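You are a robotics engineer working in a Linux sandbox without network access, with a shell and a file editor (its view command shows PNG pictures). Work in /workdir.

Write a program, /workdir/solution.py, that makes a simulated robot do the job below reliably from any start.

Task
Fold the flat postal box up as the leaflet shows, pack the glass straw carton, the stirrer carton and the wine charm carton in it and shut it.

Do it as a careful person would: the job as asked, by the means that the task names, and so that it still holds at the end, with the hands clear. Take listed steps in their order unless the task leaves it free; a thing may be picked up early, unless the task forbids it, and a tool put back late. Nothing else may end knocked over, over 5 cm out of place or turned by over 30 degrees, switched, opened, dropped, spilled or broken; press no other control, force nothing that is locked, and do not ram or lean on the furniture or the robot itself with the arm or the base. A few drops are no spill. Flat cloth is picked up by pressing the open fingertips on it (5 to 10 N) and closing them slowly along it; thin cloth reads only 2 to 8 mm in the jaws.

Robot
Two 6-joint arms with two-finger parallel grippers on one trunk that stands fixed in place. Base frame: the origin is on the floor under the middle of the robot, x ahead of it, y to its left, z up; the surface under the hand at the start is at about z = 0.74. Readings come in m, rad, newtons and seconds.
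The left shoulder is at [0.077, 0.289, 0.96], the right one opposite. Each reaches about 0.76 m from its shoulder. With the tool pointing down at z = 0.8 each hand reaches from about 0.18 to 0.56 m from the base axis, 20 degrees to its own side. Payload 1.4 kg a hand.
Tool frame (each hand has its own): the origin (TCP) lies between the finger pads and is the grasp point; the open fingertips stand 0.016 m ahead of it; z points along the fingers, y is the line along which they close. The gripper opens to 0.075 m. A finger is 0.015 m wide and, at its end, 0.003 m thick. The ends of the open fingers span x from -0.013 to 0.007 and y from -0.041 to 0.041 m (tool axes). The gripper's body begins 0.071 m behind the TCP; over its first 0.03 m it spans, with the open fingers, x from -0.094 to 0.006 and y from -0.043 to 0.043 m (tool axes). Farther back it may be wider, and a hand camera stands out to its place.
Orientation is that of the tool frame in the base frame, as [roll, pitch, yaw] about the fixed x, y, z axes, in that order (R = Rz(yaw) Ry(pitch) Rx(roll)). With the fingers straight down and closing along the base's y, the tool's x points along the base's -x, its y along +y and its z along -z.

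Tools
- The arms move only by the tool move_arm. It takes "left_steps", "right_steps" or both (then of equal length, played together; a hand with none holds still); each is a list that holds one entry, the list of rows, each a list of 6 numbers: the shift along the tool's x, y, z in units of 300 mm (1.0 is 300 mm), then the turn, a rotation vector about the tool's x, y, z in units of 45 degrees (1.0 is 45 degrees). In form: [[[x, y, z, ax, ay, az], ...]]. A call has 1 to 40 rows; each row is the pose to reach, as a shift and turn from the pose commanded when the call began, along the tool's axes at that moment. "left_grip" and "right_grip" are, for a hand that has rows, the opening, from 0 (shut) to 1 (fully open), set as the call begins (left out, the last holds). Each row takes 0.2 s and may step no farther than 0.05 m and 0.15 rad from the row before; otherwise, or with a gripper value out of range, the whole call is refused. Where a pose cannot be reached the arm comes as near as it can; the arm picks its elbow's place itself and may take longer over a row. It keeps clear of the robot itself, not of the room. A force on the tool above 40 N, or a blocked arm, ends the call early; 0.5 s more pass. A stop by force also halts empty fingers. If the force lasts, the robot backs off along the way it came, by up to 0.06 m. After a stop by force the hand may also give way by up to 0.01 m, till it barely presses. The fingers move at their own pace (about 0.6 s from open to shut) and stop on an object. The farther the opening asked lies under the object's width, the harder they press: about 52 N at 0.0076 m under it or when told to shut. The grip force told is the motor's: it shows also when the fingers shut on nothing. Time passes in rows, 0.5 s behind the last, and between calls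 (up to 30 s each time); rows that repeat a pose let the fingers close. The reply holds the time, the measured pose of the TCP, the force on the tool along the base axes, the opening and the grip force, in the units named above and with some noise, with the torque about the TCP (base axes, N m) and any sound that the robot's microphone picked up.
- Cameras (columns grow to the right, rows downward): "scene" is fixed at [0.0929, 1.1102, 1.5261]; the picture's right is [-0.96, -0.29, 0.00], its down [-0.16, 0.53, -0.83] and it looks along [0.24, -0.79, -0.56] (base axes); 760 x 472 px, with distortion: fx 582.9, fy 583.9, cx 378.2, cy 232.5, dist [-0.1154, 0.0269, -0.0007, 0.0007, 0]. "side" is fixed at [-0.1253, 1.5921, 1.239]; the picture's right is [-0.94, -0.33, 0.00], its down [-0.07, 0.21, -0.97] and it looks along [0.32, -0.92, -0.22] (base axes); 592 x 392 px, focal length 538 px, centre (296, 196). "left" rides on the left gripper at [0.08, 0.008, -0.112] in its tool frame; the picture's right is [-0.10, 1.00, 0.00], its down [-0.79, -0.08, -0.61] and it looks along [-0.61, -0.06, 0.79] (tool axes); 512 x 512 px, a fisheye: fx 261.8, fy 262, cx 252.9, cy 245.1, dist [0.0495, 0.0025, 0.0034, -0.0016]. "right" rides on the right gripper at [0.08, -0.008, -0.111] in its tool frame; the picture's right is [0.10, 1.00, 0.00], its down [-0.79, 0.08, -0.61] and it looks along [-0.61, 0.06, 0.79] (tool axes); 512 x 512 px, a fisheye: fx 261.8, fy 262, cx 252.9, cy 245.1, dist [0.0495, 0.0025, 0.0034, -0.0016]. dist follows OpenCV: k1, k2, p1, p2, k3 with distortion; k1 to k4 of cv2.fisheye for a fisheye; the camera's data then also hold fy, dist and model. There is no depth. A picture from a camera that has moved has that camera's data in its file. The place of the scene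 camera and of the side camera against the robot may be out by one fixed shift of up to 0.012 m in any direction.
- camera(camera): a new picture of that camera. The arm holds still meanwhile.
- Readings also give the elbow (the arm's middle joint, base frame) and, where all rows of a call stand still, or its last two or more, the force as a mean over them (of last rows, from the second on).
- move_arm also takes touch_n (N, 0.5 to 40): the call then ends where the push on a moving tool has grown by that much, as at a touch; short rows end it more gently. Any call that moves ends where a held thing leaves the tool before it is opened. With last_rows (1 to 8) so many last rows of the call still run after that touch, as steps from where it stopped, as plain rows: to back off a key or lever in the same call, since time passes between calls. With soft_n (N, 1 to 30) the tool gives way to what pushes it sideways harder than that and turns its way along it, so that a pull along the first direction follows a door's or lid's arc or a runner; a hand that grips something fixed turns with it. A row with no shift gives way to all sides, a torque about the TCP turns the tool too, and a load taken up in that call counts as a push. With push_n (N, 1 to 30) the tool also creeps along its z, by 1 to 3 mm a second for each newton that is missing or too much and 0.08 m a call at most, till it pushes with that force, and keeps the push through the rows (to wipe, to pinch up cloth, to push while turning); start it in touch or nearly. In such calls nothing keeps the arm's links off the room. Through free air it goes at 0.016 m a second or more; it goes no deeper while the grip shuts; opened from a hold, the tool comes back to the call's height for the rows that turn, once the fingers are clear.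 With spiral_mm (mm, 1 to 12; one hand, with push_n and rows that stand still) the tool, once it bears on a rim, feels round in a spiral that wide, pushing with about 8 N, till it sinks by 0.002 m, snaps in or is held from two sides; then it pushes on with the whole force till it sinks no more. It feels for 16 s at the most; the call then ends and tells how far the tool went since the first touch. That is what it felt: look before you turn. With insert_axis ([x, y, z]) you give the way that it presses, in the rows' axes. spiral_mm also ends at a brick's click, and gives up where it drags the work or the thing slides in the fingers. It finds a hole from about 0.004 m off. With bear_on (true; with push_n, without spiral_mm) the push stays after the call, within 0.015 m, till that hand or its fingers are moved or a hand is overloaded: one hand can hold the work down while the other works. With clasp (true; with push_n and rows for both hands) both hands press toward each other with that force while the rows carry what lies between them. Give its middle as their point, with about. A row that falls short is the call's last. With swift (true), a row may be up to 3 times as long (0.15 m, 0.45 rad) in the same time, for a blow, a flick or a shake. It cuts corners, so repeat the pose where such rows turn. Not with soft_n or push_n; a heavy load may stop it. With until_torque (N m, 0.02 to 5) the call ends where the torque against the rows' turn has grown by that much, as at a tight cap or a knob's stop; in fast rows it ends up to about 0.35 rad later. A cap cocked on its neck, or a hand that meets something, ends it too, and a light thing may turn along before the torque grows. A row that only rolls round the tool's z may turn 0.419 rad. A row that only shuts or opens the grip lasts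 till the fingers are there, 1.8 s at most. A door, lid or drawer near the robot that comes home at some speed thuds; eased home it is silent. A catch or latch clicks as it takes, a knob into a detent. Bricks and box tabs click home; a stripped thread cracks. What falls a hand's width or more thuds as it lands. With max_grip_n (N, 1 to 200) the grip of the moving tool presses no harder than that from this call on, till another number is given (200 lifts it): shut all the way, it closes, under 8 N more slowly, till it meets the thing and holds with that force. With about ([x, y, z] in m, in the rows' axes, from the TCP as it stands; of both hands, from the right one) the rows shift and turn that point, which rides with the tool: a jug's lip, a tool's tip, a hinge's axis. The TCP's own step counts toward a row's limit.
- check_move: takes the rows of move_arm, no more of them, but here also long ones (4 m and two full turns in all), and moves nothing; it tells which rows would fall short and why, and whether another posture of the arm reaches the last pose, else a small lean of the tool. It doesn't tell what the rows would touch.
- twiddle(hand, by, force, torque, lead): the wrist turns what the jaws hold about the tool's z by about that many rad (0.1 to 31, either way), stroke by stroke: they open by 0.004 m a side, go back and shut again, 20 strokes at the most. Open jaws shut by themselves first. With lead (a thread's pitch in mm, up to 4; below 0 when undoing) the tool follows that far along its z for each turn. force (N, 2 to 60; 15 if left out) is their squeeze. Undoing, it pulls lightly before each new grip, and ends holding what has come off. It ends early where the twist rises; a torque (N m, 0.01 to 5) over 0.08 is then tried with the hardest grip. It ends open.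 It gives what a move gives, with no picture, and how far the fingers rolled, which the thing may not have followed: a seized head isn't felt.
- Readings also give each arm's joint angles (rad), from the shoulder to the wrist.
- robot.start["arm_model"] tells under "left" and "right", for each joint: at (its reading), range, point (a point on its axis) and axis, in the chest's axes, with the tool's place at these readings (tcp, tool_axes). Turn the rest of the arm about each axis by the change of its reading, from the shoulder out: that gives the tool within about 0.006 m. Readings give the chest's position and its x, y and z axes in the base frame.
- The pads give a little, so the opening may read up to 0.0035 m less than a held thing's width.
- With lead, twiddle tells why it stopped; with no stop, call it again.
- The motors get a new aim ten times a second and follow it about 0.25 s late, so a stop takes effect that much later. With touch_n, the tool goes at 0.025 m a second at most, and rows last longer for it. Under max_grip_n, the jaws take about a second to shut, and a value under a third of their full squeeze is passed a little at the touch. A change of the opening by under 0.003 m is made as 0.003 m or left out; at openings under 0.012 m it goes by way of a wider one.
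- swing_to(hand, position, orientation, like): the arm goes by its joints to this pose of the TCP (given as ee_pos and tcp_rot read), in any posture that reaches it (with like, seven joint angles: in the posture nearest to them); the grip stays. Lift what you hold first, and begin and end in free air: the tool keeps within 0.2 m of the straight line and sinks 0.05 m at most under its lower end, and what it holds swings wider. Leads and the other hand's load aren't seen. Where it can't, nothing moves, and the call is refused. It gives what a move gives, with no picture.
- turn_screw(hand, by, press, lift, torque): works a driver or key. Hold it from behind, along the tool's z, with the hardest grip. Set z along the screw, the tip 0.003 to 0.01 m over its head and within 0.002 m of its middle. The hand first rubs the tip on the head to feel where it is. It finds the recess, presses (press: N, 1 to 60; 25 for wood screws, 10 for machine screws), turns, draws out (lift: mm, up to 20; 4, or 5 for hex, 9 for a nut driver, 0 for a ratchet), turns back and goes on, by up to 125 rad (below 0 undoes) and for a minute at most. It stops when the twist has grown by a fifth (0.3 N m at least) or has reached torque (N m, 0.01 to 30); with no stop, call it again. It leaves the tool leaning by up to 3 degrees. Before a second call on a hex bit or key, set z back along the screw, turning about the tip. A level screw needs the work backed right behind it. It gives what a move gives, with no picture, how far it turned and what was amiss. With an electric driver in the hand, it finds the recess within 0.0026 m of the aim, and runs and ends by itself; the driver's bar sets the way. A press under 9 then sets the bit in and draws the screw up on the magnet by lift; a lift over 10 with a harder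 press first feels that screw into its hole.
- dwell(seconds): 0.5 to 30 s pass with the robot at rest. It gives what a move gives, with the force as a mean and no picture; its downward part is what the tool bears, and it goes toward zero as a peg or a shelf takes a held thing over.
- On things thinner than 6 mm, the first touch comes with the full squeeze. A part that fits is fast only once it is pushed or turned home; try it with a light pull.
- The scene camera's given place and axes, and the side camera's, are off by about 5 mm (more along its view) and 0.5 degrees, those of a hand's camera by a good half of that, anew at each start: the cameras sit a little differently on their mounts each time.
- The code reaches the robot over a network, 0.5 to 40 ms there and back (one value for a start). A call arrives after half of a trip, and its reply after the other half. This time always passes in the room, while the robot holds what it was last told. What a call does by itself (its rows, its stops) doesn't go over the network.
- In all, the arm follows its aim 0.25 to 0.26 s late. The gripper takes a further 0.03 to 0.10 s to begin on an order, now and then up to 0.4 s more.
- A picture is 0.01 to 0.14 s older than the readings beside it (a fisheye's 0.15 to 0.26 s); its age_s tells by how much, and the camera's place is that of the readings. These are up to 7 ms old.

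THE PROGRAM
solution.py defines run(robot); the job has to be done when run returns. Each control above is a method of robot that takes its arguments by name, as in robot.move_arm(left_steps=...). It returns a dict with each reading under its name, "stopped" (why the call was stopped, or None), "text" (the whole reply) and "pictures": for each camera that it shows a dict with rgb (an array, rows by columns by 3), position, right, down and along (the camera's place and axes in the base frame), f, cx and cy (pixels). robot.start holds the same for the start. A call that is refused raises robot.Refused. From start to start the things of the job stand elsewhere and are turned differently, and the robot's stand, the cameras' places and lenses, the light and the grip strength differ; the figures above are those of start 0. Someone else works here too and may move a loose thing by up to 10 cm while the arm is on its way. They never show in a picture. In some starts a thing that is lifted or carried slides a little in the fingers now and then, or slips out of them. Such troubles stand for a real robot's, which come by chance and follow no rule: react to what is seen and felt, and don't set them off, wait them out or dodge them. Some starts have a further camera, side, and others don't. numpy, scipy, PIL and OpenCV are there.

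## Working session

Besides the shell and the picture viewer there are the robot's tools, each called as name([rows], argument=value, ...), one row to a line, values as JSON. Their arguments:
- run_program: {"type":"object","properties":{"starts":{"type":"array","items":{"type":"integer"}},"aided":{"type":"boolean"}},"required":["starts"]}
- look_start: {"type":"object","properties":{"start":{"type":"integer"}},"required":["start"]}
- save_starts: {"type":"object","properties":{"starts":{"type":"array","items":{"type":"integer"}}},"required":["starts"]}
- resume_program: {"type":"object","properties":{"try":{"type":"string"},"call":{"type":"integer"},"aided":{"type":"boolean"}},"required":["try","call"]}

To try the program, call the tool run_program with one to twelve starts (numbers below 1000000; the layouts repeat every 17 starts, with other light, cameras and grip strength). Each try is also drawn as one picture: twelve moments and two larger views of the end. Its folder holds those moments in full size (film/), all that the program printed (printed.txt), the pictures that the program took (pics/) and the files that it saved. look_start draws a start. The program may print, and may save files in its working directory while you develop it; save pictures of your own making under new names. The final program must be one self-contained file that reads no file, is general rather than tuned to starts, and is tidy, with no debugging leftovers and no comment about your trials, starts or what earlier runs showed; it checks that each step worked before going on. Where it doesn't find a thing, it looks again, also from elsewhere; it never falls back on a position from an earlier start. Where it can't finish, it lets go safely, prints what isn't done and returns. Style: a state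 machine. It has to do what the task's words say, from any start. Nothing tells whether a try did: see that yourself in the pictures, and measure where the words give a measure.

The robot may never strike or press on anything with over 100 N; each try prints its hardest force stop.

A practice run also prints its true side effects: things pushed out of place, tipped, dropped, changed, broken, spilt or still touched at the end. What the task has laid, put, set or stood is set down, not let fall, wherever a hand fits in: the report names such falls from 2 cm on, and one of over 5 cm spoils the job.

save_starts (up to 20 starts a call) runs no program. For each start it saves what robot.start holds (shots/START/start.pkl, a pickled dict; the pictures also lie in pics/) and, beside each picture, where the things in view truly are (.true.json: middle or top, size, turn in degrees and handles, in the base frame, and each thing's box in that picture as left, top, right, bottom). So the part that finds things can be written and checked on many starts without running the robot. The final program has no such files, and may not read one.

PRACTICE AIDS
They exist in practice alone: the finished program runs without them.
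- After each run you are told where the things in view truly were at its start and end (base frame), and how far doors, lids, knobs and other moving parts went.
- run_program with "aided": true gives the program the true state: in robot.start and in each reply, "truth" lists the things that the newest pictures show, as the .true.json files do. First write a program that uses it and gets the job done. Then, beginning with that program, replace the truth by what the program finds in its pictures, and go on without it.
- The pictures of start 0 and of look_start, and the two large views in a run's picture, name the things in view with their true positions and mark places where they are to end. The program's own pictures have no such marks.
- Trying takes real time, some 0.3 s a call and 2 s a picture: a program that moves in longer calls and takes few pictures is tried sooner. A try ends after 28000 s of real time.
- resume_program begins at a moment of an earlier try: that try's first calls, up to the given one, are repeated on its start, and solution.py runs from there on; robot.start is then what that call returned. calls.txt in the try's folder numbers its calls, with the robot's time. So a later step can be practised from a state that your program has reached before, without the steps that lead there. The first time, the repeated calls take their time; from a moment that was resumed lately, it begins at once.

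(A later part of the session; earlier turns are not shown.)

```bash
cd /workdir/src; cat g_steps.py
```

```text
# ======================================================================== the steps

# With the box at these places (x, y, heading), both arms reach its sides, its body, or its lid while that lies flat.
SIDES_HOME, BODY_HOME, LID_HOME = np.array([[0.41, 0.15, 30], [0.41, 0.17, 82], [0.52, 0.135, 160]])
RIM = 0.056
PAST_EARS = -0.008 * X      # cartons go down ahead of their slots, clear of the back ears


def _finger_skin():
    """Points on the shut fingers, from their tip."""
    points = []
    for z in np.r_[np.linspace(0.0145, -0.005, 20), np.linspace(-0.007, -0.055, 21)]:
        thickness = np.interp(-z, [-0.015, 0, 0.02, 0.04, 0.057], [0.003, 0.0048, 0.01, 0.017, 0.024])
        points += product((0.0065, np.interp(-z, [-0.015, 0.04], [-0.005, -0.05])), (thickness, -thickness), [z])
    return np.array(points) - TIP


FINGER_SKIN = _finger_skin()

# The middle of the free edge by which a panel is folded, its width, and how far aside a hand may take it.
FreeEdge = namedtuple('FreeEdge', 'spot width aside')
FREE_EDGES = {'side_l': FreeEdge((0, 0.1548), 0.0533, 0.05), 'side_r': FreeEdge((0, -0.1548), 0.0533, 0.05),
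              'wing_l': FreeEdge((0.218, 0.142), 0.045, 0.018), 'wing_r': FreeEdge((0.218, -0.142), 0.045, 0.018)}
WING_FOLDS = {'wing_l': (146, 154, 160), 'wing_r': (148, 158, 166)}


def home_for(name):
    return SIDES_HOME if name in SIDES else LID_HOME


def rest_after(fold):
    """The angle to which card springs back from a fold that was held for some seconds."""
    return 0.64 * max(fold - 11, 0)


def edge_height(name, angles):
    return apply(panel_pose(name, angles), [*FREE_EDGES[name].spot, 0])[2]


def lean(toward, tilt, roll):
    """Fingers down, then pointing by `tilt` toward an azimuth; `roll` turns the jaws."""
    return about(UP, toward) @ about(Y, -tilt) @ about(UP, roll) @ DOWN


def slope(tilt, side, roll):
    """Fingers down, then pointing by `side` to the left and by `tilt` toward the lid."""
    return about(Y, -tilt) @ about(X, side) @ about(UP, roll) @ DOWN


def lowest_corner(axes):
    """The x of the fingertip's corner that meets a level face first."""
    return 0.001 if abs(axes[2, 0]) < 0.05 else -0.005 if axes[2, 0] > 0 else 0.007


def lying(angles):
    return [name for name, matrix in zip(PANELS, panel_poses(angles)) if matrix[2, 2] > 0.99]


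def upright_stops(way, opening, height, angles):
    yield Stop('hover', way.shifted(UP * height), opening, angles)
    yield Stop('near', way.shifted(UP * height / 2), opening, angles)
    yield Stop('work', way, opening, angles)


# ---- a hand that holds the box down

def hold_stops(way, opening, later, angles):
    yield Stop('above', way.shifted(UP * 0.06), opening, angles)
    yield Stop('hold', way, opening, angles)
    yield Stop('alone', way.shifted(), opening, {**angles, **later})


def floor_holds(spots, force, later, angles):
    """Options to press the shut fingers on flat card, at spots that are given with their merit."""
    leans = [(0, 0, roll) for roll in range(0, 360, 60)] + list(product(range(0, 360, 45), (18, 35), range(0, 360, 90)))
    touch = lying(angles)
    return [Option(merit - tilt / 200, touch,
                   partial(hold_stops, Way([*spot, 0.001], lean(toward, tilt, roll), -UP * force), 0, later))
            for spot, merit in spots for toward, tilt, roll in leans]


def rim_holds(force, later, places=(-0.06, 0, 0.06), azimuths=(-90, -45, 0, 45, 90), tilts=(20, 35, 48)):
    """Options to press the shut fingers on the top of the front wall."""
    return [Option(-tilt / 200 - abs(y) * 3, FRONT_WALL + EARS[:2],
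                   partial(hold_stops, Way([-0.0732, y, RIM], lean(toward, tilt, roll), -UP * force), 0, later))
            for y, toward, tilt, roll in product(places, azimuths, tilts, range(0, 360, 45))]


# ---- raising a flat panel by its edge, between the open jaws of one hand

class JawLift(namedtuple('JawLift', 'name along flip side')):
    """One fingertip presses the blank inside of the crease; the other one grips the panel's edge and rises."""

    def way(self, inside, roll, opening, press=0, lift=0, pull=0):
        crease, outward, _, axis = hinge(self.name, {})
        crease = crease + axis * (([*FREE_EDGES[self.name].spot, 0] - crease) @ axis + self.along)
        across = outward * np.cos(np.radians(roll)) + UP * np.sin(np.radians(roll))
        up = cross(axis, across)
        fingers = about(across, self.side) @ -up
        axes = frame(fingers, cross(across * self.flip, fingers))
        at = np.array([lowest_corner(axes), -self.flip * opening / 2, TIP[2]])
        force = up * lift - UP * press - outward * pull
        return Way(crease - outward * inside + UP * CARD / 2, axes, force, at, cross(across * opening, up * lift))

    def rows(self, inside, rest):
        """The panel's angle, the hand's roll, the opening and the outer finger's lift, as the hand rolls."""
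        width, first = FREE_EDGES[self.name].width, np.radians(-2.4)
        height = width * np.sin(np.radians(rest) - first) - inside * np.sin(first)
        for roll in first + np.radians([0, 2, 4.5, 7, 10, 13.5, 17, 21]):
            slant = np.arcsin(min((height + inside * np.sin(roll)) / width, 0.94))
            angle = np.degrees(roll + slant)
            opening = width * np.cos(slant) + inside * np.cos(roll) + CARD / 2 * np.sin(slant)
            lift = 0.19 / width * min((angle - rest) / 13, 1) * np.cos(slant)
            yield angle, np.degrees(roll), opening, lift * (1 if rest < 2 else np.interp(slant, [0.1, 0.5], [0.7, 0]))

    def inside(self, opening, rest):
        return opening - FREE_EDGES[self.name].width * np.cos(np.radians(rest))

    def stops(self, angles):
        inside = self.inside(0.069, angles[self.name])
        yield Stop('hover', self.way(inside, -2.4, WIDE).shifted(UP * 0.06), WIDE, angles)
        yield Stop('work', self.way(inside, -2.4, WIDE, 24), WIDE, angles)
        yield Stop('work', self.way(inside, 20, 0.06, 24), 0.06, {**angles, self.name: 50})


def edge_lifting(name, angles):
    touch, aside = with_children(name) + lying(angles), FREE_EDGES[name].aside * 0.6
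    lifts = [JawLift(name, *rest) for rest in product((0, -aside, aside), (1, -1), (0, -12, 12, -25, 25))]
    options = [Option(-abs(lift.side) / 100 - abs(lift.along) * 6, touch, lift.stops, lift) for lift in lifts]
    return Step(Choices(options, angles, least_share=0.9), home=home_for(name))


# ---- pushing a panel round with the shut fingers

def against(name, angles, spot, axes, force):
    """The shut fingers touch the outer face of a panel, with their tip behind that spot of the blank."""
    matrix, number, skin = panel_pose(name, angles), NUMBER[name], FINGER_SKIN @ axes.T
    local = skin @ matrix[:3, :3] + [*spot, 0]
    over = ((local >= PANEL_LOW[number]) & (local <= PANEL_HIGH[number]))[:, :2].all(1)
    tip = apply(matrix, [*spot, -local[over, 2].max()])
    tip[2] = max(tip[2], -skin[:, 2].min())
    return Way(tip, axes, matrix[:3, 2] * force)


def behind(name, angles, spot, axes, force, depth=0.014):
    """The shut fingers touch a rising panel from outside, with their tip `depth` below that spot of its edge."""
    _, outward, normal, _ = hinge(name, angles)
    away, skin = hinge(name, {}).outward, FINGER_SKIN @ axes.T
    if outward @ away < 0:
        return against(name, angles, spot - away[:2] * depth, axes, force)
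    edge = apply(panel_pose(name, angles), [*spot, 0])
    height = max(edge[2] - depth, 0) - skin[:, 2].min()
    below = edge[2] - height - skin[:, 2]
    offsets = np.where(below >= 0, -below * (outward @ away) / max(outward[2], 0.05) - skin @ away, -1)
    contact = skin[offsets.argmax()]
    inward = 0 if name == 'lid' else np.interp(outward[2], [0.35, 0.8], [5, 0])
    return Way(edge + away * offsets.max() + UP * (height - edge[2]) + contact, axes,
               normal * force - outward * inward, TIP + contact @ axes)


def push_stops(name, spot, axes, stages, angles):
    """Get behind a panel's free edge and push it through the stages: (phase, angles, force)."""
    rest, away = sum(angles[key] for key in stages[0][1]), hinge(name, {}).outward
    first = behind(name, angles, spot, axes, 0)
    under = (apply(panel_pose(name, angles), [*spot, 0]) - apply(first.tool, TIP)) @ away
    back = away * (under + 0.014) if rest < 90 else -hinge(name, angles).normal * 0.015
    yield Stop('hover', first.shifted(back + UP * 0.05), 0, angles)
    yield Stop('near', first.shifted(back), 0, angles)
    yield Stop('work', first.pushing(first.force * 0.8), 0, angles)
    for phase, stage, force in stages:
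        more, state = sum(stage.values()) - rest, {**angles, **stage}
        if more > 5:
            yield Stop(phase, behind(name, state, spot, axes, force * min(more / 14, 1)), 0, state)


def pushing_leans(inward, gap):
    """Axes, with their merit, in which the fingertips get under an edge that stands `gap` above the table."""
    gap = np.clip(gap, 0.008, 0.016)
    for turn, tilt, roll in product((0, -30, 30, -60, 60), (8, 20, 32, 42), range(0, 360, 45)):
        axes = lean(azimuth(inward) + turn, tilt, roll)
        skin = FINGER_SKIN @ axes.T
        height, reach = skin[:, 2] - skin[:, 2].min(), skin @ inward
        bite = reach[height < gap - 0.005].max() - reach[(height > gap - 0.001) & (height < gap + 0.008)].max()
        if bite > 0.0005:
            yield axes, min(bite, 0.004) * 100 - abs(turn) / 250 - 0.4


def sweeping(name, angles):
    """Fold a side or a wing far over, so that it springs back to a right angle."""
    edge, (_, outward, _, axis) = FREE_EDGES[name], hinge(name, {})
    rising = (20, 30, 42, 55, 68, 82, 96, 110, 124, 136)
    if name in SIDES:
        stages = [('work', {name: angle}, 3.8) for angle in rising]
        stages += [('bear', {name: 143}, 11), ('bear', {name: 149}, 20)]
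        spots = [((x, outward[1] * y), 3 * y - 1.5 * abs(x))
                 for x in (-0.11, -0.05, 0, 0.05, 0.11) for y in (-0.04, -0.01, 0.02)]
    else:
        stages = [('work', {name: angle}, 4.5) for angle in rising + WING_FOLDS[name]]
        spots = [((0.218 + x, -outward[1] * y), -3 * y) for x in (-0.06, -0.03, 0, 0.03) for y in (0, 0.02, 0.045)]
    options = [Option(merit - 0.1 * abs(k), with_children(name) + ['lid'],
                      partial(push_stops, name, edge.spot + axis[:2] * edge.aside * k, axes, stages))
               for axes, merit in pushing_leans(-outward, edge_height(name, angles)) for k in (0, -1, 1)]
    holds = floor_holds(spots, 16, stages[-1][1], angles)
    return Step(Choices(options, angles), Choices(holds, angles), home_for(name))


# ---- rolling the front wall over the ears

# The front wall's angle as it rises, and by how much its top and the inner wall give meanwhile.
FRONT_RISE = [(12, 4, 3), (22, 8, 7), (32, 10, 9), (44, 10, 9), (56, 9, 8), (68, 8, 7), (80, 8, 7), (90, 12, 10)]
# The inner fingertip's place from the front crease, the tool's tilt, the opening, the angles of the
# wall's top and of the inner wall, and the push of the outer finger on the front wall.
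FRONT_ROLL = [(0.024, 0.091, 22, 0.066, 28, 12, 0), (0.036, 0.08, 22, 0.066, 47, 12, 0),
              (0.043, 0.068, 22, 0.066, 66, 12, 0), (0.046, 0.056, 22, 0.06, 80, 14, 0),
              (0.0455, 0.046, 17, 0.051, 86, 22, 3), (0.0435, 0.035, 11, 0.047, 88, 36, 7),
              (0.041, 0.023, 5, 0.043, 90, 46, 9), (0.0385, 0.012, 0, 0.04, 90, 52, 9)]


def roll_stops(y, side, roll, angles):
    def given(name, give):
        return max(angles[name] + give / 2, give)

    stages = [('work', {'front': front, 'top': given('top', top), 'inner': given('inner', inner)}, 3.2)
              for front, top, inner in FRONT_RISE]
    forward = Y * np.sign(slope(26, side, roll)[0, 1])
    for phase, way, _, state in push_stops('inner', np.array([-0.188, y]), slope(26, side, roll), stages, angles):
        opening = np.interp(sum(state[name] for name in FRONT_WALL), [41, 83], [0, 0.066])
        yield Stop(phase, Way(way.point, way.axes, way.force, way.at + forward * opening / 2), opening, state)
    for x, z, tilt, opening, top, inner, push in FRONT_ROLL:
        if top + inner < min(angles['top'] + angles['inner'] + 10, 130):
            continue
        axes, state = slope(tilt, side, roll), {**angles, 'front': 90, 'top': top, 'inner': inner}
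        force, torque = hinge('inner', state).normal * 6.5 + X * push, cross(-axes @ forward * opening, X * push)
        way = Way(PANELS['front'].crease + [x, y, z], axes, force, TIP + forward * opening / 2, torque)
        yield Stop('roll', way, opening, state)


def rolling(angles):
    """Push the front wall up with the shut fingers, then roll the inner wall over it between the opened jaws."""
    touch = FRONT_WALL + EARS[:2] + ('floor',)
    options = [Option(-abs(y) * 6 - abs(side) / 100, touch, partial(roll_stops, y, side, roll))
               for y, side, roll in product((0, -0.025, 0.025), (0, -15, 15, -30, 30), (90, -90))]
    spots = [((x, y), 0.1 - 3 * abs(y) - 3 * x) for x in (0.03, 0.055) for y in (-0.05, -0.025, 0, 0.025, 0.05)]
    holds = floor_holds(spots, 15, {'front': 90, 'top': 45, 'inner': 45}, angles)
    return Step(Choices(options, angles), Choices(holds, angles), BODY_HOME)


def clamping(angles):
    """Come down astride the front wall once it is rolled."""
    options = [Option(-abs(y) * 6 - abs(side) / 100, FRONT_WALL + EARS[:2] + ('floor',),
                      partial(upright_stops, Way([-0.073, y, 0.008], slope(0, side, roll)), 0.036, 0.085))
               for y, side, roll in product((0, -0.025, 0.025), (0, -15, 15, -30, 30), (90, -90))]
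    return Step(Choices(options, angles), home=BODY_HOME)


def seating(angles):
    """Press the top of the front wall, so that the inner wall's tabs go home in their slots."""
    presses = rim_holds(18, {}, (0, -0.03, 0.03), range(0, 360, 45), (4, 12, 22))
    return Step(Choices(presses, angles), home=BODY_HOME)


# ---- turning a panel that is held by its faces

def pinch(name, angles, spot, slant, flip):
    """The jaws hold a spot of a panel; the fingers point at its crease, turned by `slant` in its plane."""
    _, outward, normal, _ = hinge(name, angles)
    fingers = about(normal, slant) @ -outward
    point = apply(panel_pose(name, angles), [*spot, CARD / 2])
    return Way(point, frame(fingers, cross(normal * flip, fingers)), at=NOTHING)


def pinch_stops(first, turning, last, opening, angles):
    """Take a panel at `first`, turn it through the pairs (way, angles) and let it go at the pair `last`."""
    yield Stop('hover', first.withdrawn(0.045), opening, angles)
    yield Stop('near', first, opening, angles)
    for way, state in turning:
        yield Stop('work', way, CARD, state)
    yield Stop('ease', last[0], 0.024, last[1])
    yield Stop('leave', last[0].withdrawn(0.042), 0.024, last[1])


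def bend_stops(name, spot, slant, flip, lag, fold, rest, along, angles):
    """Bend a panel to the angle `fold` and let it go at `rest`; the jaws meet it turned ahead by `lag`."""
    def held(angle, force=NOTHING):
        state = {**angles, **along, name: angle}
        return pinch(name, state, spot, slant, flip).pushing(force), state

    start, opening = angles[name] + lag, 0.04 if name == 'flap' else 0.032
    first = Way(pinch(name, angles, spot, slant, flip).point, held(start)[0].axes, at=NOTHING)
    first = first.shifted(UP * max(0.002 - gripper_balls(first.tool, opening)[:, 2].min(), 0))
    turning = [held(angle, -UP * (0 if name == 'flap' else 2)) for angle in np.linspace(start, fold, 8)]
    return pinch_stops(first, turning, held(rest), opening, angles)


def ear_grip(name, reach, height, slant, flip):
    """The spot, slant and flip for a pinch that takes an ear from above."""
    along, across = hinge(name, {}).outward[0], hinge(PANELS[name].parent, {}).outward[1]
    return (along * (0.0732 + reach), across * (0.1015 + height)), along * across * (90 + slant), flip


def ear_bending(name, angles):
    """Take an ear from above and turn it about its upright crease, in two goes where the wrist cannot turn so far."""
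    side, options = PANELS[name].parent, []
    slants, folds = (0, -15, 15, -28, 28, -40, 40), (161, 115) if angles[name] < 40 else (161,)
    for reach, slant, flip, lag, fold in product((0.044, 0.05), slants, (1, -1), (0, 18), folds):
        grip = ear_grip(name, reach, 0.0475, slant, flip)
        fingers = apply(pinch(name, {side: 90, name: fold}, *grip).tool, FINGER_SKIN + TIP)
        if np.abs(fingers[fingers[:, 2] < RIM, 1]).max() < 0.0965:
            options.append(Option((fold - 161) / 80 - abs(slant) / 100 - (reach - 0.044) * 10 - lag / 100, (name, side),
                                  partial(bend_stops, name, *grip, lag, fold, rest_after(fold), {side: 90.5})))
    spots = [((x, y), -abs(x) - abs(y))
             for x in (-0.165, -0.105, -0.05, 0, 0.05, 0.105, 0.17) for y in (-0.065, 0, 0.065)
             if ('inner' if x < -0.08 else 'lid' if x > 0.08 else 'floor') in lying(angles)]
    holds = floor_holds(spots, 12, {name: 130}, angles)
    return Step(Choices(options, angles), Choices(holds, angles), BODY_HOME)


def tip_stops(ear, grip, tilt, angles):
    def held(floor, front, force):
        state = {**angles, 'floor': floor, 'front': front}
        return pinch(ear, state, *grip).pushing(-UP * force), state

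    turning = [held(angle, max(angle, angles['front']), min(angle / 4, 4)) for angle in np.linspace(0, tilt, 6)]
    return pinch_stops(turning[0][0], turning, held(0, rest_after(tilt), 0), 0.032, angles)


def front_tipping(angles):
    """Take the box by a front ear and tip it forward, so that the table bends the front wall up."""
    options = [Option((tilt - 38) / 20 - abs(slant) / 100, (ear, PANELS[ear].parent),
                      partial(tip_stops, ear, ear_grip(ear, 0.036, 0.041, slant, flip), tilt))
               for ear, slant, flip, tilt in product(EARS[:2], (0, -15, 15, -28, 28), (1, -1), (38, 32))]
    swing = np.vstack([outline_points({**angles, 'floor': tilt, 'front': tilt}) for tilt in (12, 25, 38)])
    return Step(Choices(options, angles), home=BODY_HOME, swing=swing[swing[:, 2] > 0.06])


def flap_bending(angles):
    options = [Option(-abs(slant) / 200 - lag / 60 - abs(y) * 2, ['flap'],
                      partial(bend_stops, 'flap', (0.305, y), slant, flip, lag, 137, rest_after(137), {}))
               for y, slant, flip, lag in product((0, -0.045, 0.045), (0, -20, 20, -40, 40), (1, -1), (0, 15, 30))]
    return Step(Choices(options, angles), Choices(rim_holds(10, {}), angles), BODY_HOME)


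def raise_stops(wing, flip, first_slant, last_slant, top, angles):
    across = hinge(wing, {}).outward[1]

    def held(back, lid, slant, push):
        state = {**angles, 'back': back, 'lid': lid}
        _, outward, normal, _ = hinge('back', state)
        way = pinch(wing, state, (0.196, across * 0.128), across * slant, flip)
        return way if push is None else way.pushing(normal * push + outward * 1.5), state

    turning = [held(back=angles['back'] + (top - angles['back']) * share,
                    lid=max(angles['lid'] * (1 - share), min(50 * share, 7)),
                    slant=first_slant + (last_slant - first_slant) * share,
                    push=min(20 * share, 3)) for share in np.linspace(0, 1, 8)]
    last = held(top * 0.62, angles['lid'] * 0.62, (first_slant + last_slant) / 2, None)
    return pinch_stops(turning[0][0].shifted(), turning, last, 0.03, angles)


def back_raising(angles):
    """Take the lid loosely by a wing and stand the back wall up. This also straightens a lid that has been shut."""
    flat, later = angles['lid'] < 20, {'back': 86, 'lid': 7}
    slants = product((0, -25), (-10, -25, -40, -55)) if flat else product((-40, -55, -70), (-40, -55, -70))
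    options = [Option((top - 86) / 30 - abs(first - last) / 100, WINGS,
                      partial(raise_stops, wing, flip, first, last, top))
               for wing, flip, top, (first, last) in product(WINGS, (1, -1), (86, 76), slants)]
    spots = [((x, y), -3 * abs(y)) for x in (-0.03, 0) for y in (-0.05, 0, 0.05)]
    holds = floor_holds(spots, 12, later, angles) if flat else rim_holds(12, later)
    return Step(Choices(options, angles), Choices(holds, angles), BODY_HOME)


# ---- sliding the box, packing it and shutting it

def handle_grips(names, angles):
    """The choices for taking the box by one of these sides; one that is still low is bent up in the jaws."""
    options = []
    for name, k, slant, flip, lag in product(names, (0, -1, 1), (0, -22, 22, -40, 40), (1, -1), (0, 15, 25, 35, 45)):
        edge, (_, outward, _, axis), fold = FREE_EDGES[name], hinge(name, {}), angles[name] + lag
        spot = edge.spot + (axis * edge.aside * 0.7 * k - outward * (0.017 if angles[name] > 45 else 0.009))[:2]
        if lag == 0 or fold < 70:
            stops = partial(bend_stops, name, spot, slant, flip, lag, fold, max(rest_after(fold), angles[name]), {})
            options.append(Option(-abs(slant) / 100 - lag / 60 - abs(k) / 8, [name, 'floor'], stops, name))
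    return Choices(options, angles)


def carton_grips(carton):
    """Ways to hold a carton across its width, in its own frame, each with its merit."""
    leans = list(product((0, -12, 12, -24, 24, -34, 34), [0])) + list(product((0, -20, 20, -34, 34), (-11, 11)))
    for x, (tilt, side), roll in product(carton.size[0] * np.array([0, -0.2, 0.2]), leans, (0, 180)):
        axes = slope(tilt, side, roll)
        way = Way([x, 0, 0.003 + abs(side) / 2000], axes, at=np.array([lowest_corner(axes), 0, TIP[2]]))
        yield way, -abs(tilt) / 100 - abs(x) * 15 - abs(side) / 9


def picking(carton, scene):
    """The choices for taking a carton where it lies, with the jaws as wide as its neighbours allow."""
    options, others = [], scene.others(carton)
    for way, merit in carton_grips(carton):
        for opening in np.minimum(carton.size[1] + np.array([0.024, 0.014, 0.007]), WIDE):
            balls = gripper_balls(way.within(carton.pose).tool, opening)
            if all((other.gaps(balls) - GRIPPER[:, 3]).min() > 0.003 for other in others):
                stops = partial(upright_stops, way.within(inverse(scene.box) @ carton.pose), opening, 0.08)
                leeway = opening - carton.size[1]
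                options.append(Option(merit + 20 * leeway, (THINGS, 'floor'), stops, (way, opening)))
                break
    return Choices(options, scene.angles) if options else None


def lowering_stops(way, aside, opening, angles):
    """Come down beside a way, and go over to it just above the ground."""
    yield Stop('hover', way.shifted(aside + UP * 0.08), opening, angles)
    for height in (0.065, 0.04, 0.012):
        yield Stop('near', way.shifted(aside + UP * height), opening, angles)
    for height in (0.012, 0.008, 0.004, 0):
        yield Stop('work', way.shifted(UP * height), opening, angles)


def placing(hand, carton, grips, height, angles):
    berths, opening = [pose([*carton.slot, height], about(UP, turn)) for turn in (0, 180)], carton.size[1] + 0.004
    options = [Option(merit, ['floor'], partial(lowering_stops, grip[0].within(berth), PAST_EARS, opening), grip)
               for (grip, merit), berth in product(grips, berths)]
    return Step(Choices(options, angles), home=BODY_HOME, hands=[hand])


SHUTTING = ([('work', {'back': back, 'lid': lid}, 2)
             for back, lid in ((44, 5), (55, 7), (66, 9), (78, 11), (87, 15), (88, 26), (88, 36), (88, 44))]
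            + [('tuck', {'back': 88, 'lid': 50 + 6 * k}, 2 + 0.8 * k) for k in range(6)]
            + [('alone', {'back': 89, 'lid': 85}, 6), ('alone', {'back': 90, 'lid': 89}, 6)])


def shutting(angles):
    """One hand pushes the lid over; the fingers of the other stand on the front wall and lead the flap in."""
    options = [Option(merit - abs(y) * 2, ('lid', 'flap'),
                      partial(push_stops, 'lid', np.array([0.262, y]), axes, SHUTTING))
               for axes, merit in pushing_leans(-X, 0.016) for y in (0, -0.03, 0.03)]
    guides = []
    for y, side, roll in product((0, -0.03, 0.03), (0, -15, 15), (90, 270)):
        axes = slope(21, side, roll)
        corner = np.array([lowest_corner(axes), -np.sign(axes[0, 1]) * 0.0055, TIP[2]])
        way = Way([-0.0738, y, 0.0555], axes, -UP * 14, corner)
        guides.append(Option(-abs(side) / 100 - abs(y) * 2, FRONT_WALL + EARS[:2] + ('lid', 'flap'),
                             partial(hold_stops, way, 0.005, {'back': 88, 'lid': 65, 'flap': 105})))
    return Step(Choices(options, angles), Choices(guides, angles), BODY_HOME, in_line=12)
```

```bash
cd /workdir/src; cat f_planner.py; cat b_arm.py
```

```text
# ======================================================================== the planner
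# A step offers each hand many options, as stops in the box's frame. The planner picks those that
# the arms reach and that leave the most room, and finds a better place for the box if there are none.

Stop = namedtuple('Stop', 'phase way opening angles')
Option = namedtuple('Option', 'merit touch stops detail', defaults=[None])
Fits = namedtuple('Fits', 'numbers merits rooms shares balls')
Plan = namedtuple('Plan', 'score worker holder')
LEAST_ROOM, AMPLE_ROOM = 0.003, 0.02
MOST_GIVE = 0.105       # an arm whose command lies much farther ahead than this counts as blocked
EDGE_MARGIN = 0.03      # pressing on card nearer to the table's edge than this could tip the box off
THINGS = 'things'


def rating(merits, rooms):
    return np.where(rooms > LEAST_ROOM, merits + np.minimum(rooms / AMPLE_ROOM, 1), -np.inf)


class Stance:
    """An option that a hand has taken up; `share` is the part of the forces that the arm is strong enough for."""

    def __init__(self, hand, option, share):
        self.hand, self.option, self.share = hand, option, share

    def path(self, scene):
        """The stops by their phase, for the box as it is now."""
        path = defaultdict(list)
        for stop in self.option.stops(scene.angles):
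            way = stop.way.adjusted(NOTHING, stop.way.force * (self.share - 1)).within(scene.box)
            path[stop.phase].append(stop._replace(way=way))
        return path


def ways_of(*phases):
    return [stop.way for stops in phases for stop in stops]


class Choices:
    """The options of one hand in which its gripper clears the box, as arrays over option and stop.

    They are of no use where the arm is too weak for `least_share` of their forces.
    """

    def __init__(self, options, angles, least_share=0):
        paths = [list(option.stops(angles)) for option in options]

        def table(value):
            return np.array([[value(stop) for stop in path] for path in paths])

        tools, openings = table(lambda stop: stop.way.tool), table(lambda stop: stop.opening)
        poses, wrenches = table(lambda stop: panel_poses(stop.angles)), table(lambda stop: stop.way.wrench)
        balls = gripper_balls(tools, openings)
        gaps = np.array([panel_gaps(*pair).min(0) for pair in zip(np.float32(balls), np.float32(poses))])
        gaps -= GRIPPER[:, 3]
        touched = np.array([[name in option.touch for name in PANELS] for option in options])
        gaps[..., :FINGERS] += np.where(touched, 1, 0.004)[..., None]
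        rooms = np.minimum(gaps.min((1, 2)), (balls[..., 2] - GRIPPER[:, 3])[..., FINGERS:].min((1, 2)))
        kept = np.flatnonzero(rooms > LEAST_ROOM)
        self.options = [options[number] for number in kept]
        self.merits, self.rooms = np.array([option.merit for option in self.options]), rooms[kept]
        self.tools, self.openings, self.poses, self.wrenches = tools[kept], openings[kept], poses[kept], wrenches[kept]
        self.together = np.array([stop.phase not in ('above', 'alone') for stop in paths[0]])
        self.among_things, self.least_share = THINGS in options[0].touch, least_share

    def hopes(self, hand, boxes):
        """For poses of the box, a rating that no option passes there."""
        stops = np.unique(np.linspace(0, self.together.sum() - 1, 4).astype(int))
        tools = self.tools[:, self.together][:, stops]
        margins = np.array([solve_arm(hand, box @ tools)[1].min(1) for box in boxes])
        return rating(self.merits, np.minimum(self.rooms, 0.1 * margins)).max(1, initial=-np.inf)

    def fits(self, hand, box, room, most):
        """The best options with the box at that pose, the very best first."""
        joints, margins = solve_arm(hand, box @ self.tools)
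        numbers = np.flatnonzero(0.1 * margins.min(1) > LEAST_ROOM)
        joints, wrenches = joints[numbers], self.wrenches[numbers] @ np.kron(np.eye(2), box[:3, :3].T)
        jacobians = jacobian(hand, joints)
        gives = (jacobians @ wrenches[..., None])[..., 0] / STIFFNESS
        shares = MOST_GIVE / norm(gives[..., None, :] @ jacobians[..., :3]).max((1, 2), initial=MOST_GIVE)
        merits = np.where(shares > self.least_share, self.merits[numbers] + 2 * (shares - 1), -np.inf)
        loaded = joints + gives * shares[:, None, None]
        rooms = np.minimum(self.rooms[numbers], 0.1 * np.minimum(margins[numbers], limit_margin(loaded)).min(1))
        best = np.argsort(-rating(merits, rooms))[:most]
        numbers, joints, loaded, pressing = numbers[best], joints[best], loaded[best], wrenches[best, :, 2:3] < -1

        balls = arm_balls(hand, joints, self.openings[numbers])
        links = slice(len(GRIPPER), len(GRIPPER) + 3)
        around = room.gaps(balls) - RADII
        around[..., :FINGERS] += 1 if self.among_things else 0.004
        tips = balls[..., :4, :]
        footing = np.where(pressing & (tips[..., 2] < TABLE + 0.012), room.behind_edge(tips) - EDGE_MARGIN, 1)
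        to_panels = panel_gaps(balls[..., links, :], box @ self.poses[numbers]).min(2) - RADII[links]
        over_table = (balls[..., 2] - RADII - TABLE)[..., FINGERS:]
        hardest = norm(self.wrenches[..., :3]).sum(0).argmax()
        pushing = arm_balls(hand, loaded[:, [hardest]], self.openings[numbers][:, [hardest]])
        to_body = BARE_ROOM.gaps(pushing) - RADII + LEAST_ROOM
        all_gaps = around, footing, to_panels, over_table, to_body
        rooms = np.min([rooms[best]] + [gaps.min((1, 2)) for gaps in all_gaps], 0)

        balls = np.concatenate([balls[:, self.together], pushing], 1)
        ratings = rating(merits[best], rooms)
        order = np.argsort(-ratings)[:np.isfinite(ratings).sum()]
        return Fits(numbers[order], merits[best][order], rooms[order], shares[best][order], balls[order])

    def best(self, box, room):
        """The best rating that either hand gets with the box at that pose."""
        fits = [self.fits(hand, box, room, 20) for hand in SIDE]
        return max(rating(fit.merits, fit.rooms).max(initial=-np.inf) for fit in fits)

    def stance(self, hand, fits, index):
        return Stance(hand, self.options[fits.numbers[index]], fits.shares[index])


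class Step:
    """The choices of the working hand and of the one that holds the box, and the place that suits them best.

    `swing` holds points through which the step swings the card; a place where they brush something scores less.
    """

    def __init__(self, work, hold=None, home=None, hands=tuple(SIDE), in_line=0, swing=np.zeros((0, 3))):
        self.work, self.hold, self.home, self.hands, self.in_line, self.swing = work, hold, home, hands, in_line, swing

    def hopes(self, boxes):
        return np.max([self.work.hopes(hand, boxes) + (self.hold.hopes(OTHER[hand], boxes) if self.hold else 1)
                       for hand in self.hands], 0)

    def plan(self, box, room, least=-np.inf):
        """The best plan that scores more than `least`, or None."""
        charge = 1.5 if room.gaps(apply(box, self.swing)).min(initial=1) < 0.01 else 0
        best, least = None, least + charge
        for hand in self.hands:
            workers = self.work.fits(hand, box, room, 40)
            if len(workers.numbers):
                plans = self.pairs(hand, workers, box, room, least) if self.hold else self.alone(hand, workers)
                for plan in plans:
                    if plan.score > least:
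                        best, least = plan._replace(score=plan.score - charge), plan.score
        return best

    def alone(self, hand, workers):
        yield Plan(rating(workers.merits, workers.rooms)[0] + 1, self.work.stance(hand, workers, 0), None)

    def pairs(self, hand, workers, box, room, least):
        """Ever better plans in which the other hand holds the box, clear of the working one."""
        holders = self.hold.fits(OTHER[hand], box, room, 300)
        hopes, sideways = rating(holders.merits, holders.rooms), self.hold.tools[holders.numbers, 1, 1, 3]
        for index, score in enumerate(rating(workers.merits, workers.rooms)):
            offsets = self.in_line * np.abs(sideways - self.work.tools[workers.numbers[index], -1, 1, 3])
            for first in range(0, len(hopes), 20):
                if score + hopes[first] <= least:
                    break
                part = slice(first, first + 20)
                spare = apart(holders.balls[part], workers.balls[index]).min(1) - 0.02
                scores = score + rating(holders.merits[part], np.minimum(holders.rooms[part], spare)) - offsets[part]
                if scores.max() > least:
                    least = scores.max()
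                    yield Plan(least, self.work.stance(hand, workers, index),
                               self.hold.stance(OTHER[hand], holders, first + scores.argmax()))


def places_between(start, goals, count=25):
    change = goals - start
    change[..., 2] = wrap(change[..., 2])
    return start + change[..., None, :] * np.linspace(0, 1, count)[:, None]


class Ground:
    """The places to which the box can be slid, with or without turning it."""

    def __init__(self, scene, turning):
        self.room, self.outline, self.here = scene.room, outline_points(scene.angles), place_of(scene.box)
        self.turning, self.margin = turning, min(0.02, self.clearance(self.here) - 0.003)

    def clearance(self, places):
        boxes = on_table(places)
        floor = apply(boxes, np.c_[PANELS['floor'].outline, np.zeros(4)])
        return np.minimum(self.room.gaps(apply(boxes, self.outline)).min(-1), self.room.behind_edge(floor).min(-1))

    def stations(self, home):
        """Free places round `home`, the nearest first."""
        turns = np.arange(-180, 180, 12) if self.turning else [self.here[2] - home[2]]
        places = np.array(list(product(np.arange(-8, 9) * 0.025, np.arange(-14, 9) * 0.025, turns))) + home
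        places = places[self.clearance(places) > 0.02]
        return places[np.argsort(effort(home, places))]

    def path_to(self, goal):
        """Places on a free way to the goal, straight or round one corner; None if there is no such way."""
        corners = np.vstack([(self.here + places_between(self.here, goal)[-1]) / 2, self.stations(goal)])
        corners = corners[np.argsort(effort(self.here, corners) + effort(goal, corners), kind='stable')]
        for some in np.array_split(corners[:3000], 30):
            paths = np.hstack([places_between(self.here, some, 15), places_between(goal, some, 15)[:, -2::-1]])
            free = self.clearance(paths).min(1) > self.margin
            if free.any():
                return paths[free.argmax()]
        return None


def better_place(step, ground, least):
    """The way to a place where the step scores more than `least`, after a charge for being far from its home."""
    places, best = ground.stations(step.home), None
    for some in np.array_split(places[:1500], 10):
        if not len(some):
            break
        charges = 4 * effort(step.home, some)
        hopes = step.hopes(on_table(some)) - charges
        for index in np.argsort(hopes)[::-1][:8]:
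            plan = hopes[index] > least and step.plan(on_table(some[index]), ground.room, least + charges[index])
            path = ground.path_to(some[index]) if plan else None
            if path is not None:
                best, least = path, plan.score - charges[index] + 0.05
        if best is not None and least > 1 - charges.max():
            break
    return best


def best_slide(choices, places, scene):
    """The grip in which one hand takes the box farthest along the places, and the places that it gets to."""
    slides = []
    for hand in SIDE:
        fits = choices.fits(hand, scene.box, scene.room, 20)
        for index, number in enumerate(fits.numbers):
            joints, margins = solve_arm(hand, on_table(places)[:, None] @ choices.tools[number])
            gaps = (scene.room.gaps(arm_balls(hand, joints, choices.openings[number])) - RADII).min(-1)
            rooms = np.minimum.accumulate(np.minimum(0.1 * margins, gaps).min(1))
            count = np.count_nonzero(rooms > 2 * LEAST_ROOM)
            if count > 2:
                score = 6 * count / len(places) + rating(fits.merits[index], min(fits.rooms[index], rooms[count - 1]))
                slides.append((score, choices.stance(hand, fits, index), places[:count]))
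    return max(slides, key=lambda slide: slide[0])[1:] if slides else None


# ======================================================================== the arms

SIDE = {'left': 1, 'right': -1}
OTHER = {'left': 'right', 'right': 'left'}
SHOULDER = {hand: np.array([0.06, 0.3 * side, 0.96]) for hand, side in SIDE.items()}
LIMITS = np.array([[-2.58, -1.535, 0.035, -1.535, 0.035, -2.059],
                   [3.01, 2.059, 3.054, 1.535, 3.106, 2.059]])
UPPER_ARM, FOREARM, WRIST = 0.264, np.array([0.245, 0, 0.06]), 0.074
FLANGE, TOOL = about(Y, 90), np.array([0.044, 0, 0.1663])
TIP = np.array([0, 0, 0.015])
WIDE = 0.075
DOWN = frame(-UP, -X)

STIFFNESS = np.array([80, 80, 80, 11, 10.5, 10])            # N m per rad that the command is ahead
DRAG = np.array([4.5, 12.5, 9, 8, 8.5, 6]) * 1e-3           # rad by which friction keeps a joint behind
FLEX = np.array([1.5, 0.7, 0.7, 4.3, 2.8, 3]) * 1e-3        # rad per N m that the readings do not show
PLAY = np.array([3.3, 0.6, 0, 0.2, 1.1, 0.4]) * 1e-3        # rad of backlash
MASSES = np.array([1.3, 0.9, 0.45, 0.35, 0.65])

# An arm's faults: the zeros of its joints, then shift and turn of its shoulder and of its camera's mount.
USUAL_FAULTS = np.r_[np.zeros(8), -0.002, -0.002, -0.015, np.zeros(7)]
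FAULT_SPREAD = np.r_[8, 14, 10, 33, 26, 30, 9, 3, 3, 4, 5, 2, 3, 2, 3, 5, 5, 5] * 1e-3

Links = namedtuple('Links', 'shoulder elbow wrist centre wrist_axes tool')


def limit_margin(joints):
    return np.minimum(joints - LIMITS[0], LIMITS[1] - joints).min(-1)


def solve_arm(hand, tool):
    """The joints for tool poses, and how far these are from a limit (below 0: out of reach)."""
    side, axes = SIDE[hand], tool[..., :3, :3]
    centre = tool[..., :3, 3] - axes @ TOOL - SHOULDER[hand]
    swing = np.arctan2(centre[..., 1], centre[..., 0])
    local = spin(2, -swing) @ axes @ FLANGE.T
    pitch = (np.arctan2(-local[..., 2, 0], local[..., 0, 0]) + np.pi / 2) % (2 * np.pi) - np.pi / 2
    yaw = np.arcsin(np.clip(local[..., 1, 0], -1, 1))
    roll = np.arctan2(-local[..., 1, 2], local[..., 1, 1])
    out = norm(centre[..., :2]) - 0.02 - WRIST * np.cos(pitch)
    up = centre[..., 2] + WRIST * np.sin(pitch)
    span, forearm = np.hypot(out, up), norm(FOREARM)
    bend = np.arccos(np.clip((span ** 2 - UPPER_ARM ** 2 - forearm ** 2) / (2 * UPPER_ARM * forearm), -1, 1))
    lift = np.arctan2(out, up) - np.arctan2(forearm * np.sin(bend), UPPER_ARM + forearm * np.cos(bend))
    elbow = bend + np.arctan2(FOREARM[2], FOREARM[0])
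    joints = np.stack([-side * swing, lift, elbow, pitch - lift - elbow + np.pi / 2,
                       np.pi / 2 + side * yaw, -side * roll], -1)
    return joints, np.minimum(limit_margin(joints), (UPPER_ARM + forearm - 0.009 - span) * 10)


def links_at(hand, joints):
    side = SIDE[hand]
    swing, lift, elbow, pitch, yaw, roll = np.moveaxis(joints, -1, 0)
    base = spin(2, -side * swing)
    forearm = base @ spin(1, lift + elbow - np.pi / 2)
    wrist_axes = forearm @ spin(1, pitch)
    axes = wrist_axes @ spin(2, side * (yaw - np.pi / 2)) @ spin(0, -side * roll) @ FLANGE
    shoulder = SHOULDER[hand] + base[..., 0] * 0.02
    elbow = shoulder + (base @ spin(1, lift))[..., 2] * UPPER_ARM
    wrist = elbow + forearm @ FOREARM
    centre = wrist + wrist_axes[..., 0] * WRIST
    return Links(shoulder, elbow, wrist, centre, wrist_axes, pose(centre + axes @ TOOL, axes))


def joint_lines(hand, links):
    """The axes of the six joints, and a point on each."""
    side, level = SIDE[hand], links.wrist_axes[..., 1]
    axes = -side * UP, level, level, level, side * links.wrist_axes[..., 2], -side * links.tool[..., :3, 2]
    points = SHOULDER[hand], links.shoulder, links.elbow, links.wrist, links.centre, links.centre
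    return np.stack(np.broadcast_arrays(*axes), -2), np.stack(np.broadcast_arrays(*points), -2)


def jacobian(hand, joints):
    """One row for each joint: the shift and the turn that it gives the tool."""
    links = links_at(hand, joints)
    axes, points = joint_lines(hand, links)
    return np.concatenate([cross(axes, links.tool[..., None, :3, 3] - points), axes], -1)


def weight_torques(hand, joints):
    links = links_at(hand, joints)
    axes, points = joint_lines(hand, links)
    middles = np.vstack([(points[1:4] + points[2:5]) / 2, links.centre + links.tool[:3, 2] * 0.02,
                         apply(links.tool, [-0.038, 0, -0.09])])
    levers = np.array([MASSES[j:] @ (middles[j:] - points[j + 1]) for j in range(5)])
    return np.r_[0, (cross(levers, -9.81 * UP) * axes[1:]).sum(1)]


def shoulder_fault(hand, faults):
    turn = rotation(faults[9:12])
    return pose(SHOULDER[hand] + faults[6:9] - turn @ SHOULDER[hand], turn)


def true_tool(hand, faults, joints):
    return shoulder_fault(hand, faults) @ links_at(hand, joints + faults[:6]).tool


def _gripper_balls():
    """Rows of x, y, z, radius, and the side to which the ball goes as the jaws open."""
    balls = []
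    for z, thickness, belly, count in ((0.013, 0.003, -0.005, 2), (0, 0.005, -0.016, 2), (-0.018, 0.009, -0.031, 3),
                                       (-0.038, 0.016, -0.048, 4), (-0.056, 0.024, -0.05, 3)):
        radius = thickness / 2
        balls += [(x, side * radius, z, radius, side)
                  for x in np.linspace(belly + radius, 0.007 - radius, count) for side in (1, -1)]
    balls += [(x, y, -0.085, 0.019, 0) for x in (-0.078, -0.044, -0.01) for y in (-0.028, 0, 0.028)]
    balls += [(-0.044, 0, -0.12, 0.033, 0), (-0.044, 0, -0.16, 0.036, 0), (0.01, 0, -0.122, 0.012, 0),
              (0.04, 0, -0.122, 0.012, 0), (0.085, 0, -0.118, 0.024, 0)]
    return np.array(balls)


# For keeping clear, an arm is a set of balls: first the fingers, then the rest of the gripper, then the links.
GRIPPER = _gripper_balls()
FINGERS = np.count_nonzero(GRIPPER[:, 4])
RADII = np.r_[GRIPPER[:, 3], 0.035, 0.036, 0.04, [0.036] * 5, [0.045] * 3]
BULK = np.r_[0:FINGERS:3, FINGERS:len(RADII)]
GIRTH = RADII[BULK] + 0.005 * (BULK >= len(GRIPPER))


def gripper_balls(tool, opening):
    return apply(tool, GRIPPER[:, :3] + np.multiply.outer(opening / 2, GRIPPER[:, 4:] * Y))


def arm_balls(hand, joints, opening):
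    shoulder, elbow, wrist, centre, wrist_axes, tool = links_at(hand, joints)
    knee = elbow + 0.03 * unit(elbow - (shoulder + wrist) / 2)
    balls = [centre + wrist_axes[..., 2] * 0.05, (wrist + centre) / 2 + wrist_axes[..., 2] * 0.03, wrist]
    balls += [wrist + (knee - wrist) * share for share in np.linspace(0.15, 0.95, 5)]
    balls += [elbow + (shoulder - elbow) * share for share in (0, 0.18, 0.36)]
    return np.concatenate([gripper_balls(tool, opening), np.stack(balls, -2)], -2)


def apart(arms, others):
    """The gap between each arm of `arms` (..., balls, 3) and the nearest of all the `others`."""
    balls, others = arms[..., BULK, :], others[..., BULK, :].reshape(-1, 3)
    gaps = cdist(balls.reshape(-1, 3), others) - np.resize(GIRTH, len(others))
    return (gaps.min(1).reshape(balls.shape[:-1]) - GIRTH).min(-1)


class Way:
    """The tool's point `at` stands at `point`, with the tool's `axes`, and pushes with `force` and `torque`."""

    def __init__(self, point, axes, force=NOTHING, at=TIP, torque=NOTHING):
        self.point, self.axes, self.force, self.at, self.torque = np.array(point, float), axes, force, at, torque

    @property
    def tool(self):
        return pose(self.point - self.axes @ self.at, self.axes)

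    @property
    def wrench(self):
        return np.concatenate([self.force, cross(self.axes @ self.at, self.force) + self.torque])

    def within(self, matrix):
        axes = matrix[:3, :3]
        return Way(apply(matrix, self.point), axes @ self.axes, axes @ self.force, self.at, axes @ self.torque)

    def shifted(self, shift=NOTHING):
        """This way, shifted and without its push."""
        return Way(self.point + shift, self.axes, at=self.at)

    def pushing(self, force):
        return Way(self.point, self.axes, force, self.at)

    def adjusted(self, shift, force=NOTHING):
        return Way(self.point + shift, self.axes, self.force + force, self.at, self.torque)

    def withdrawn(self, distance):
        return self.shifted(-self.axes[:, 2] * distance)

    def toward(self, goal, share):
        point = apply(self.tool, goal.at)
        torque = self.torque + cross(self.point - point, self.force)
        axes = rotation(rotation_vector(goal.axes @ self.axes.T) * share) @ self.axes
        return Way(point + (goal.point - point) * share, axes, self.force + (goal.force - self.force) * share,
                   goal.at, torque + (goal.torque - torque) * share)

    def steps_to(self, goal, step, turn):
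        """Ways up to the goal, of which none is far from the last or pushes much harder."""
        ramp = 1 if norm(self.force) < 1.5 and norm(goal.force) < 4.5 else 2.5
        count = max(1, norm(goal.point - apply(self.tool, goal.at)) / step, norm(goal.force - self.force) / ramp,
                    norm(goal.tool[:3, 3] - self.tool[:3, 3]) / 0.03,
                    norm(rotation_vector(goal.axes @ self.axes.T)) / turn)
        count = int(np.ceil(count - 1e-6))
        return [self.toward(goal, (k + 1) / count) for k in range(count)]


def way_of(tool):
    return Way(apply(tool, TIP), tool[:3, :3])


class Arm:
    """Where an arm truly is, and what has to be commanded to bring it somewhere."""

    def __init__(self, hand, reply):
        self.hand, self.faults = hand, USUAL_FAULTS.copy()
        self.sense, self.grip = np.zeros(6), WIDE
        self.read(reply)
        self.forget_aim()

    def read(self, reply):
        axes = Rotation.from_euler('xyz', reply[self.hand + '_tcp_rot']).as_matrix()
        self.reading = pose(reply[self.hand + '_ee_pos'], axes)
        self.joints = solve_arm(self.hand, self.reading)[0]
        self.opening = reply[self.hand + '_opening']

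    def forget_aim(self):
        """Take the readings for the command, as the robot does after a stop."""
        self.command, self.aimed, self.torques, self.adrift = self.reading, self.joints, np.zeros(6), True
        self.way = way_of(self.tool)

    @property
    def bent_joints(self):
        return self.joints + FLEX * (weight_torques(self.hand, self.joints) - self.torques) - PLAY * self.sense

    @property
    def tool(self):
        return true_tool(self.hand, self.faults, self.bent_joints)

    @property
    def point(self):
        """Where the point of the tool that is being steered has got to."""
        return apply(self.tool, self.way.at)

    @property
    def balls(self):
        """The arm as it stands and as it is commanded: the robot keeps the other arm clear of both."""
        return arm_balls(self.hand, solve_arm(self.hand, np.array([self.way.tool, self.command]))[0], self.opening)

    @property
    def true_balls(self):
        balls = arm_balls(self.hand, self.bent_joints + self.faults[:6], self.opening)
        return apply(shoulder_fault(self.hand, self.faults), balls)

    def camera_correction(self, faults):
        """What carries the hand camera's pose, as it is given, to the true one."""
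        return true_tool(self.hand, faults, self.bent_joints) @ nudge(faults[12:]) @ inverse(self.reading)

    def aim(self, way, sense=None):
        """The pose to command for a way; it makes up for the arm's faults, friction and give."""
        joints = solve_arm(self.hand, inverse(shoulder_fault(self.hand, self.faults)) @ way.tool)[0] - self.faults[:6]
        self.torques = jacobian(self.hand, joints) @ way.wrench
        joints = joints - FLEX * (weight_torques(self.hand, joints) - self.torques)
        self.sense = np.clip(self.sense + ((joints - self.aimed) / 0.002 if sense is None else sense), -1, 1)
        self.aimed, self.way = joints, way
        return links_at(self.hand, joints + (DRAG + PLAY) * self.sense + self.torques / STIFFNESS).tool
```

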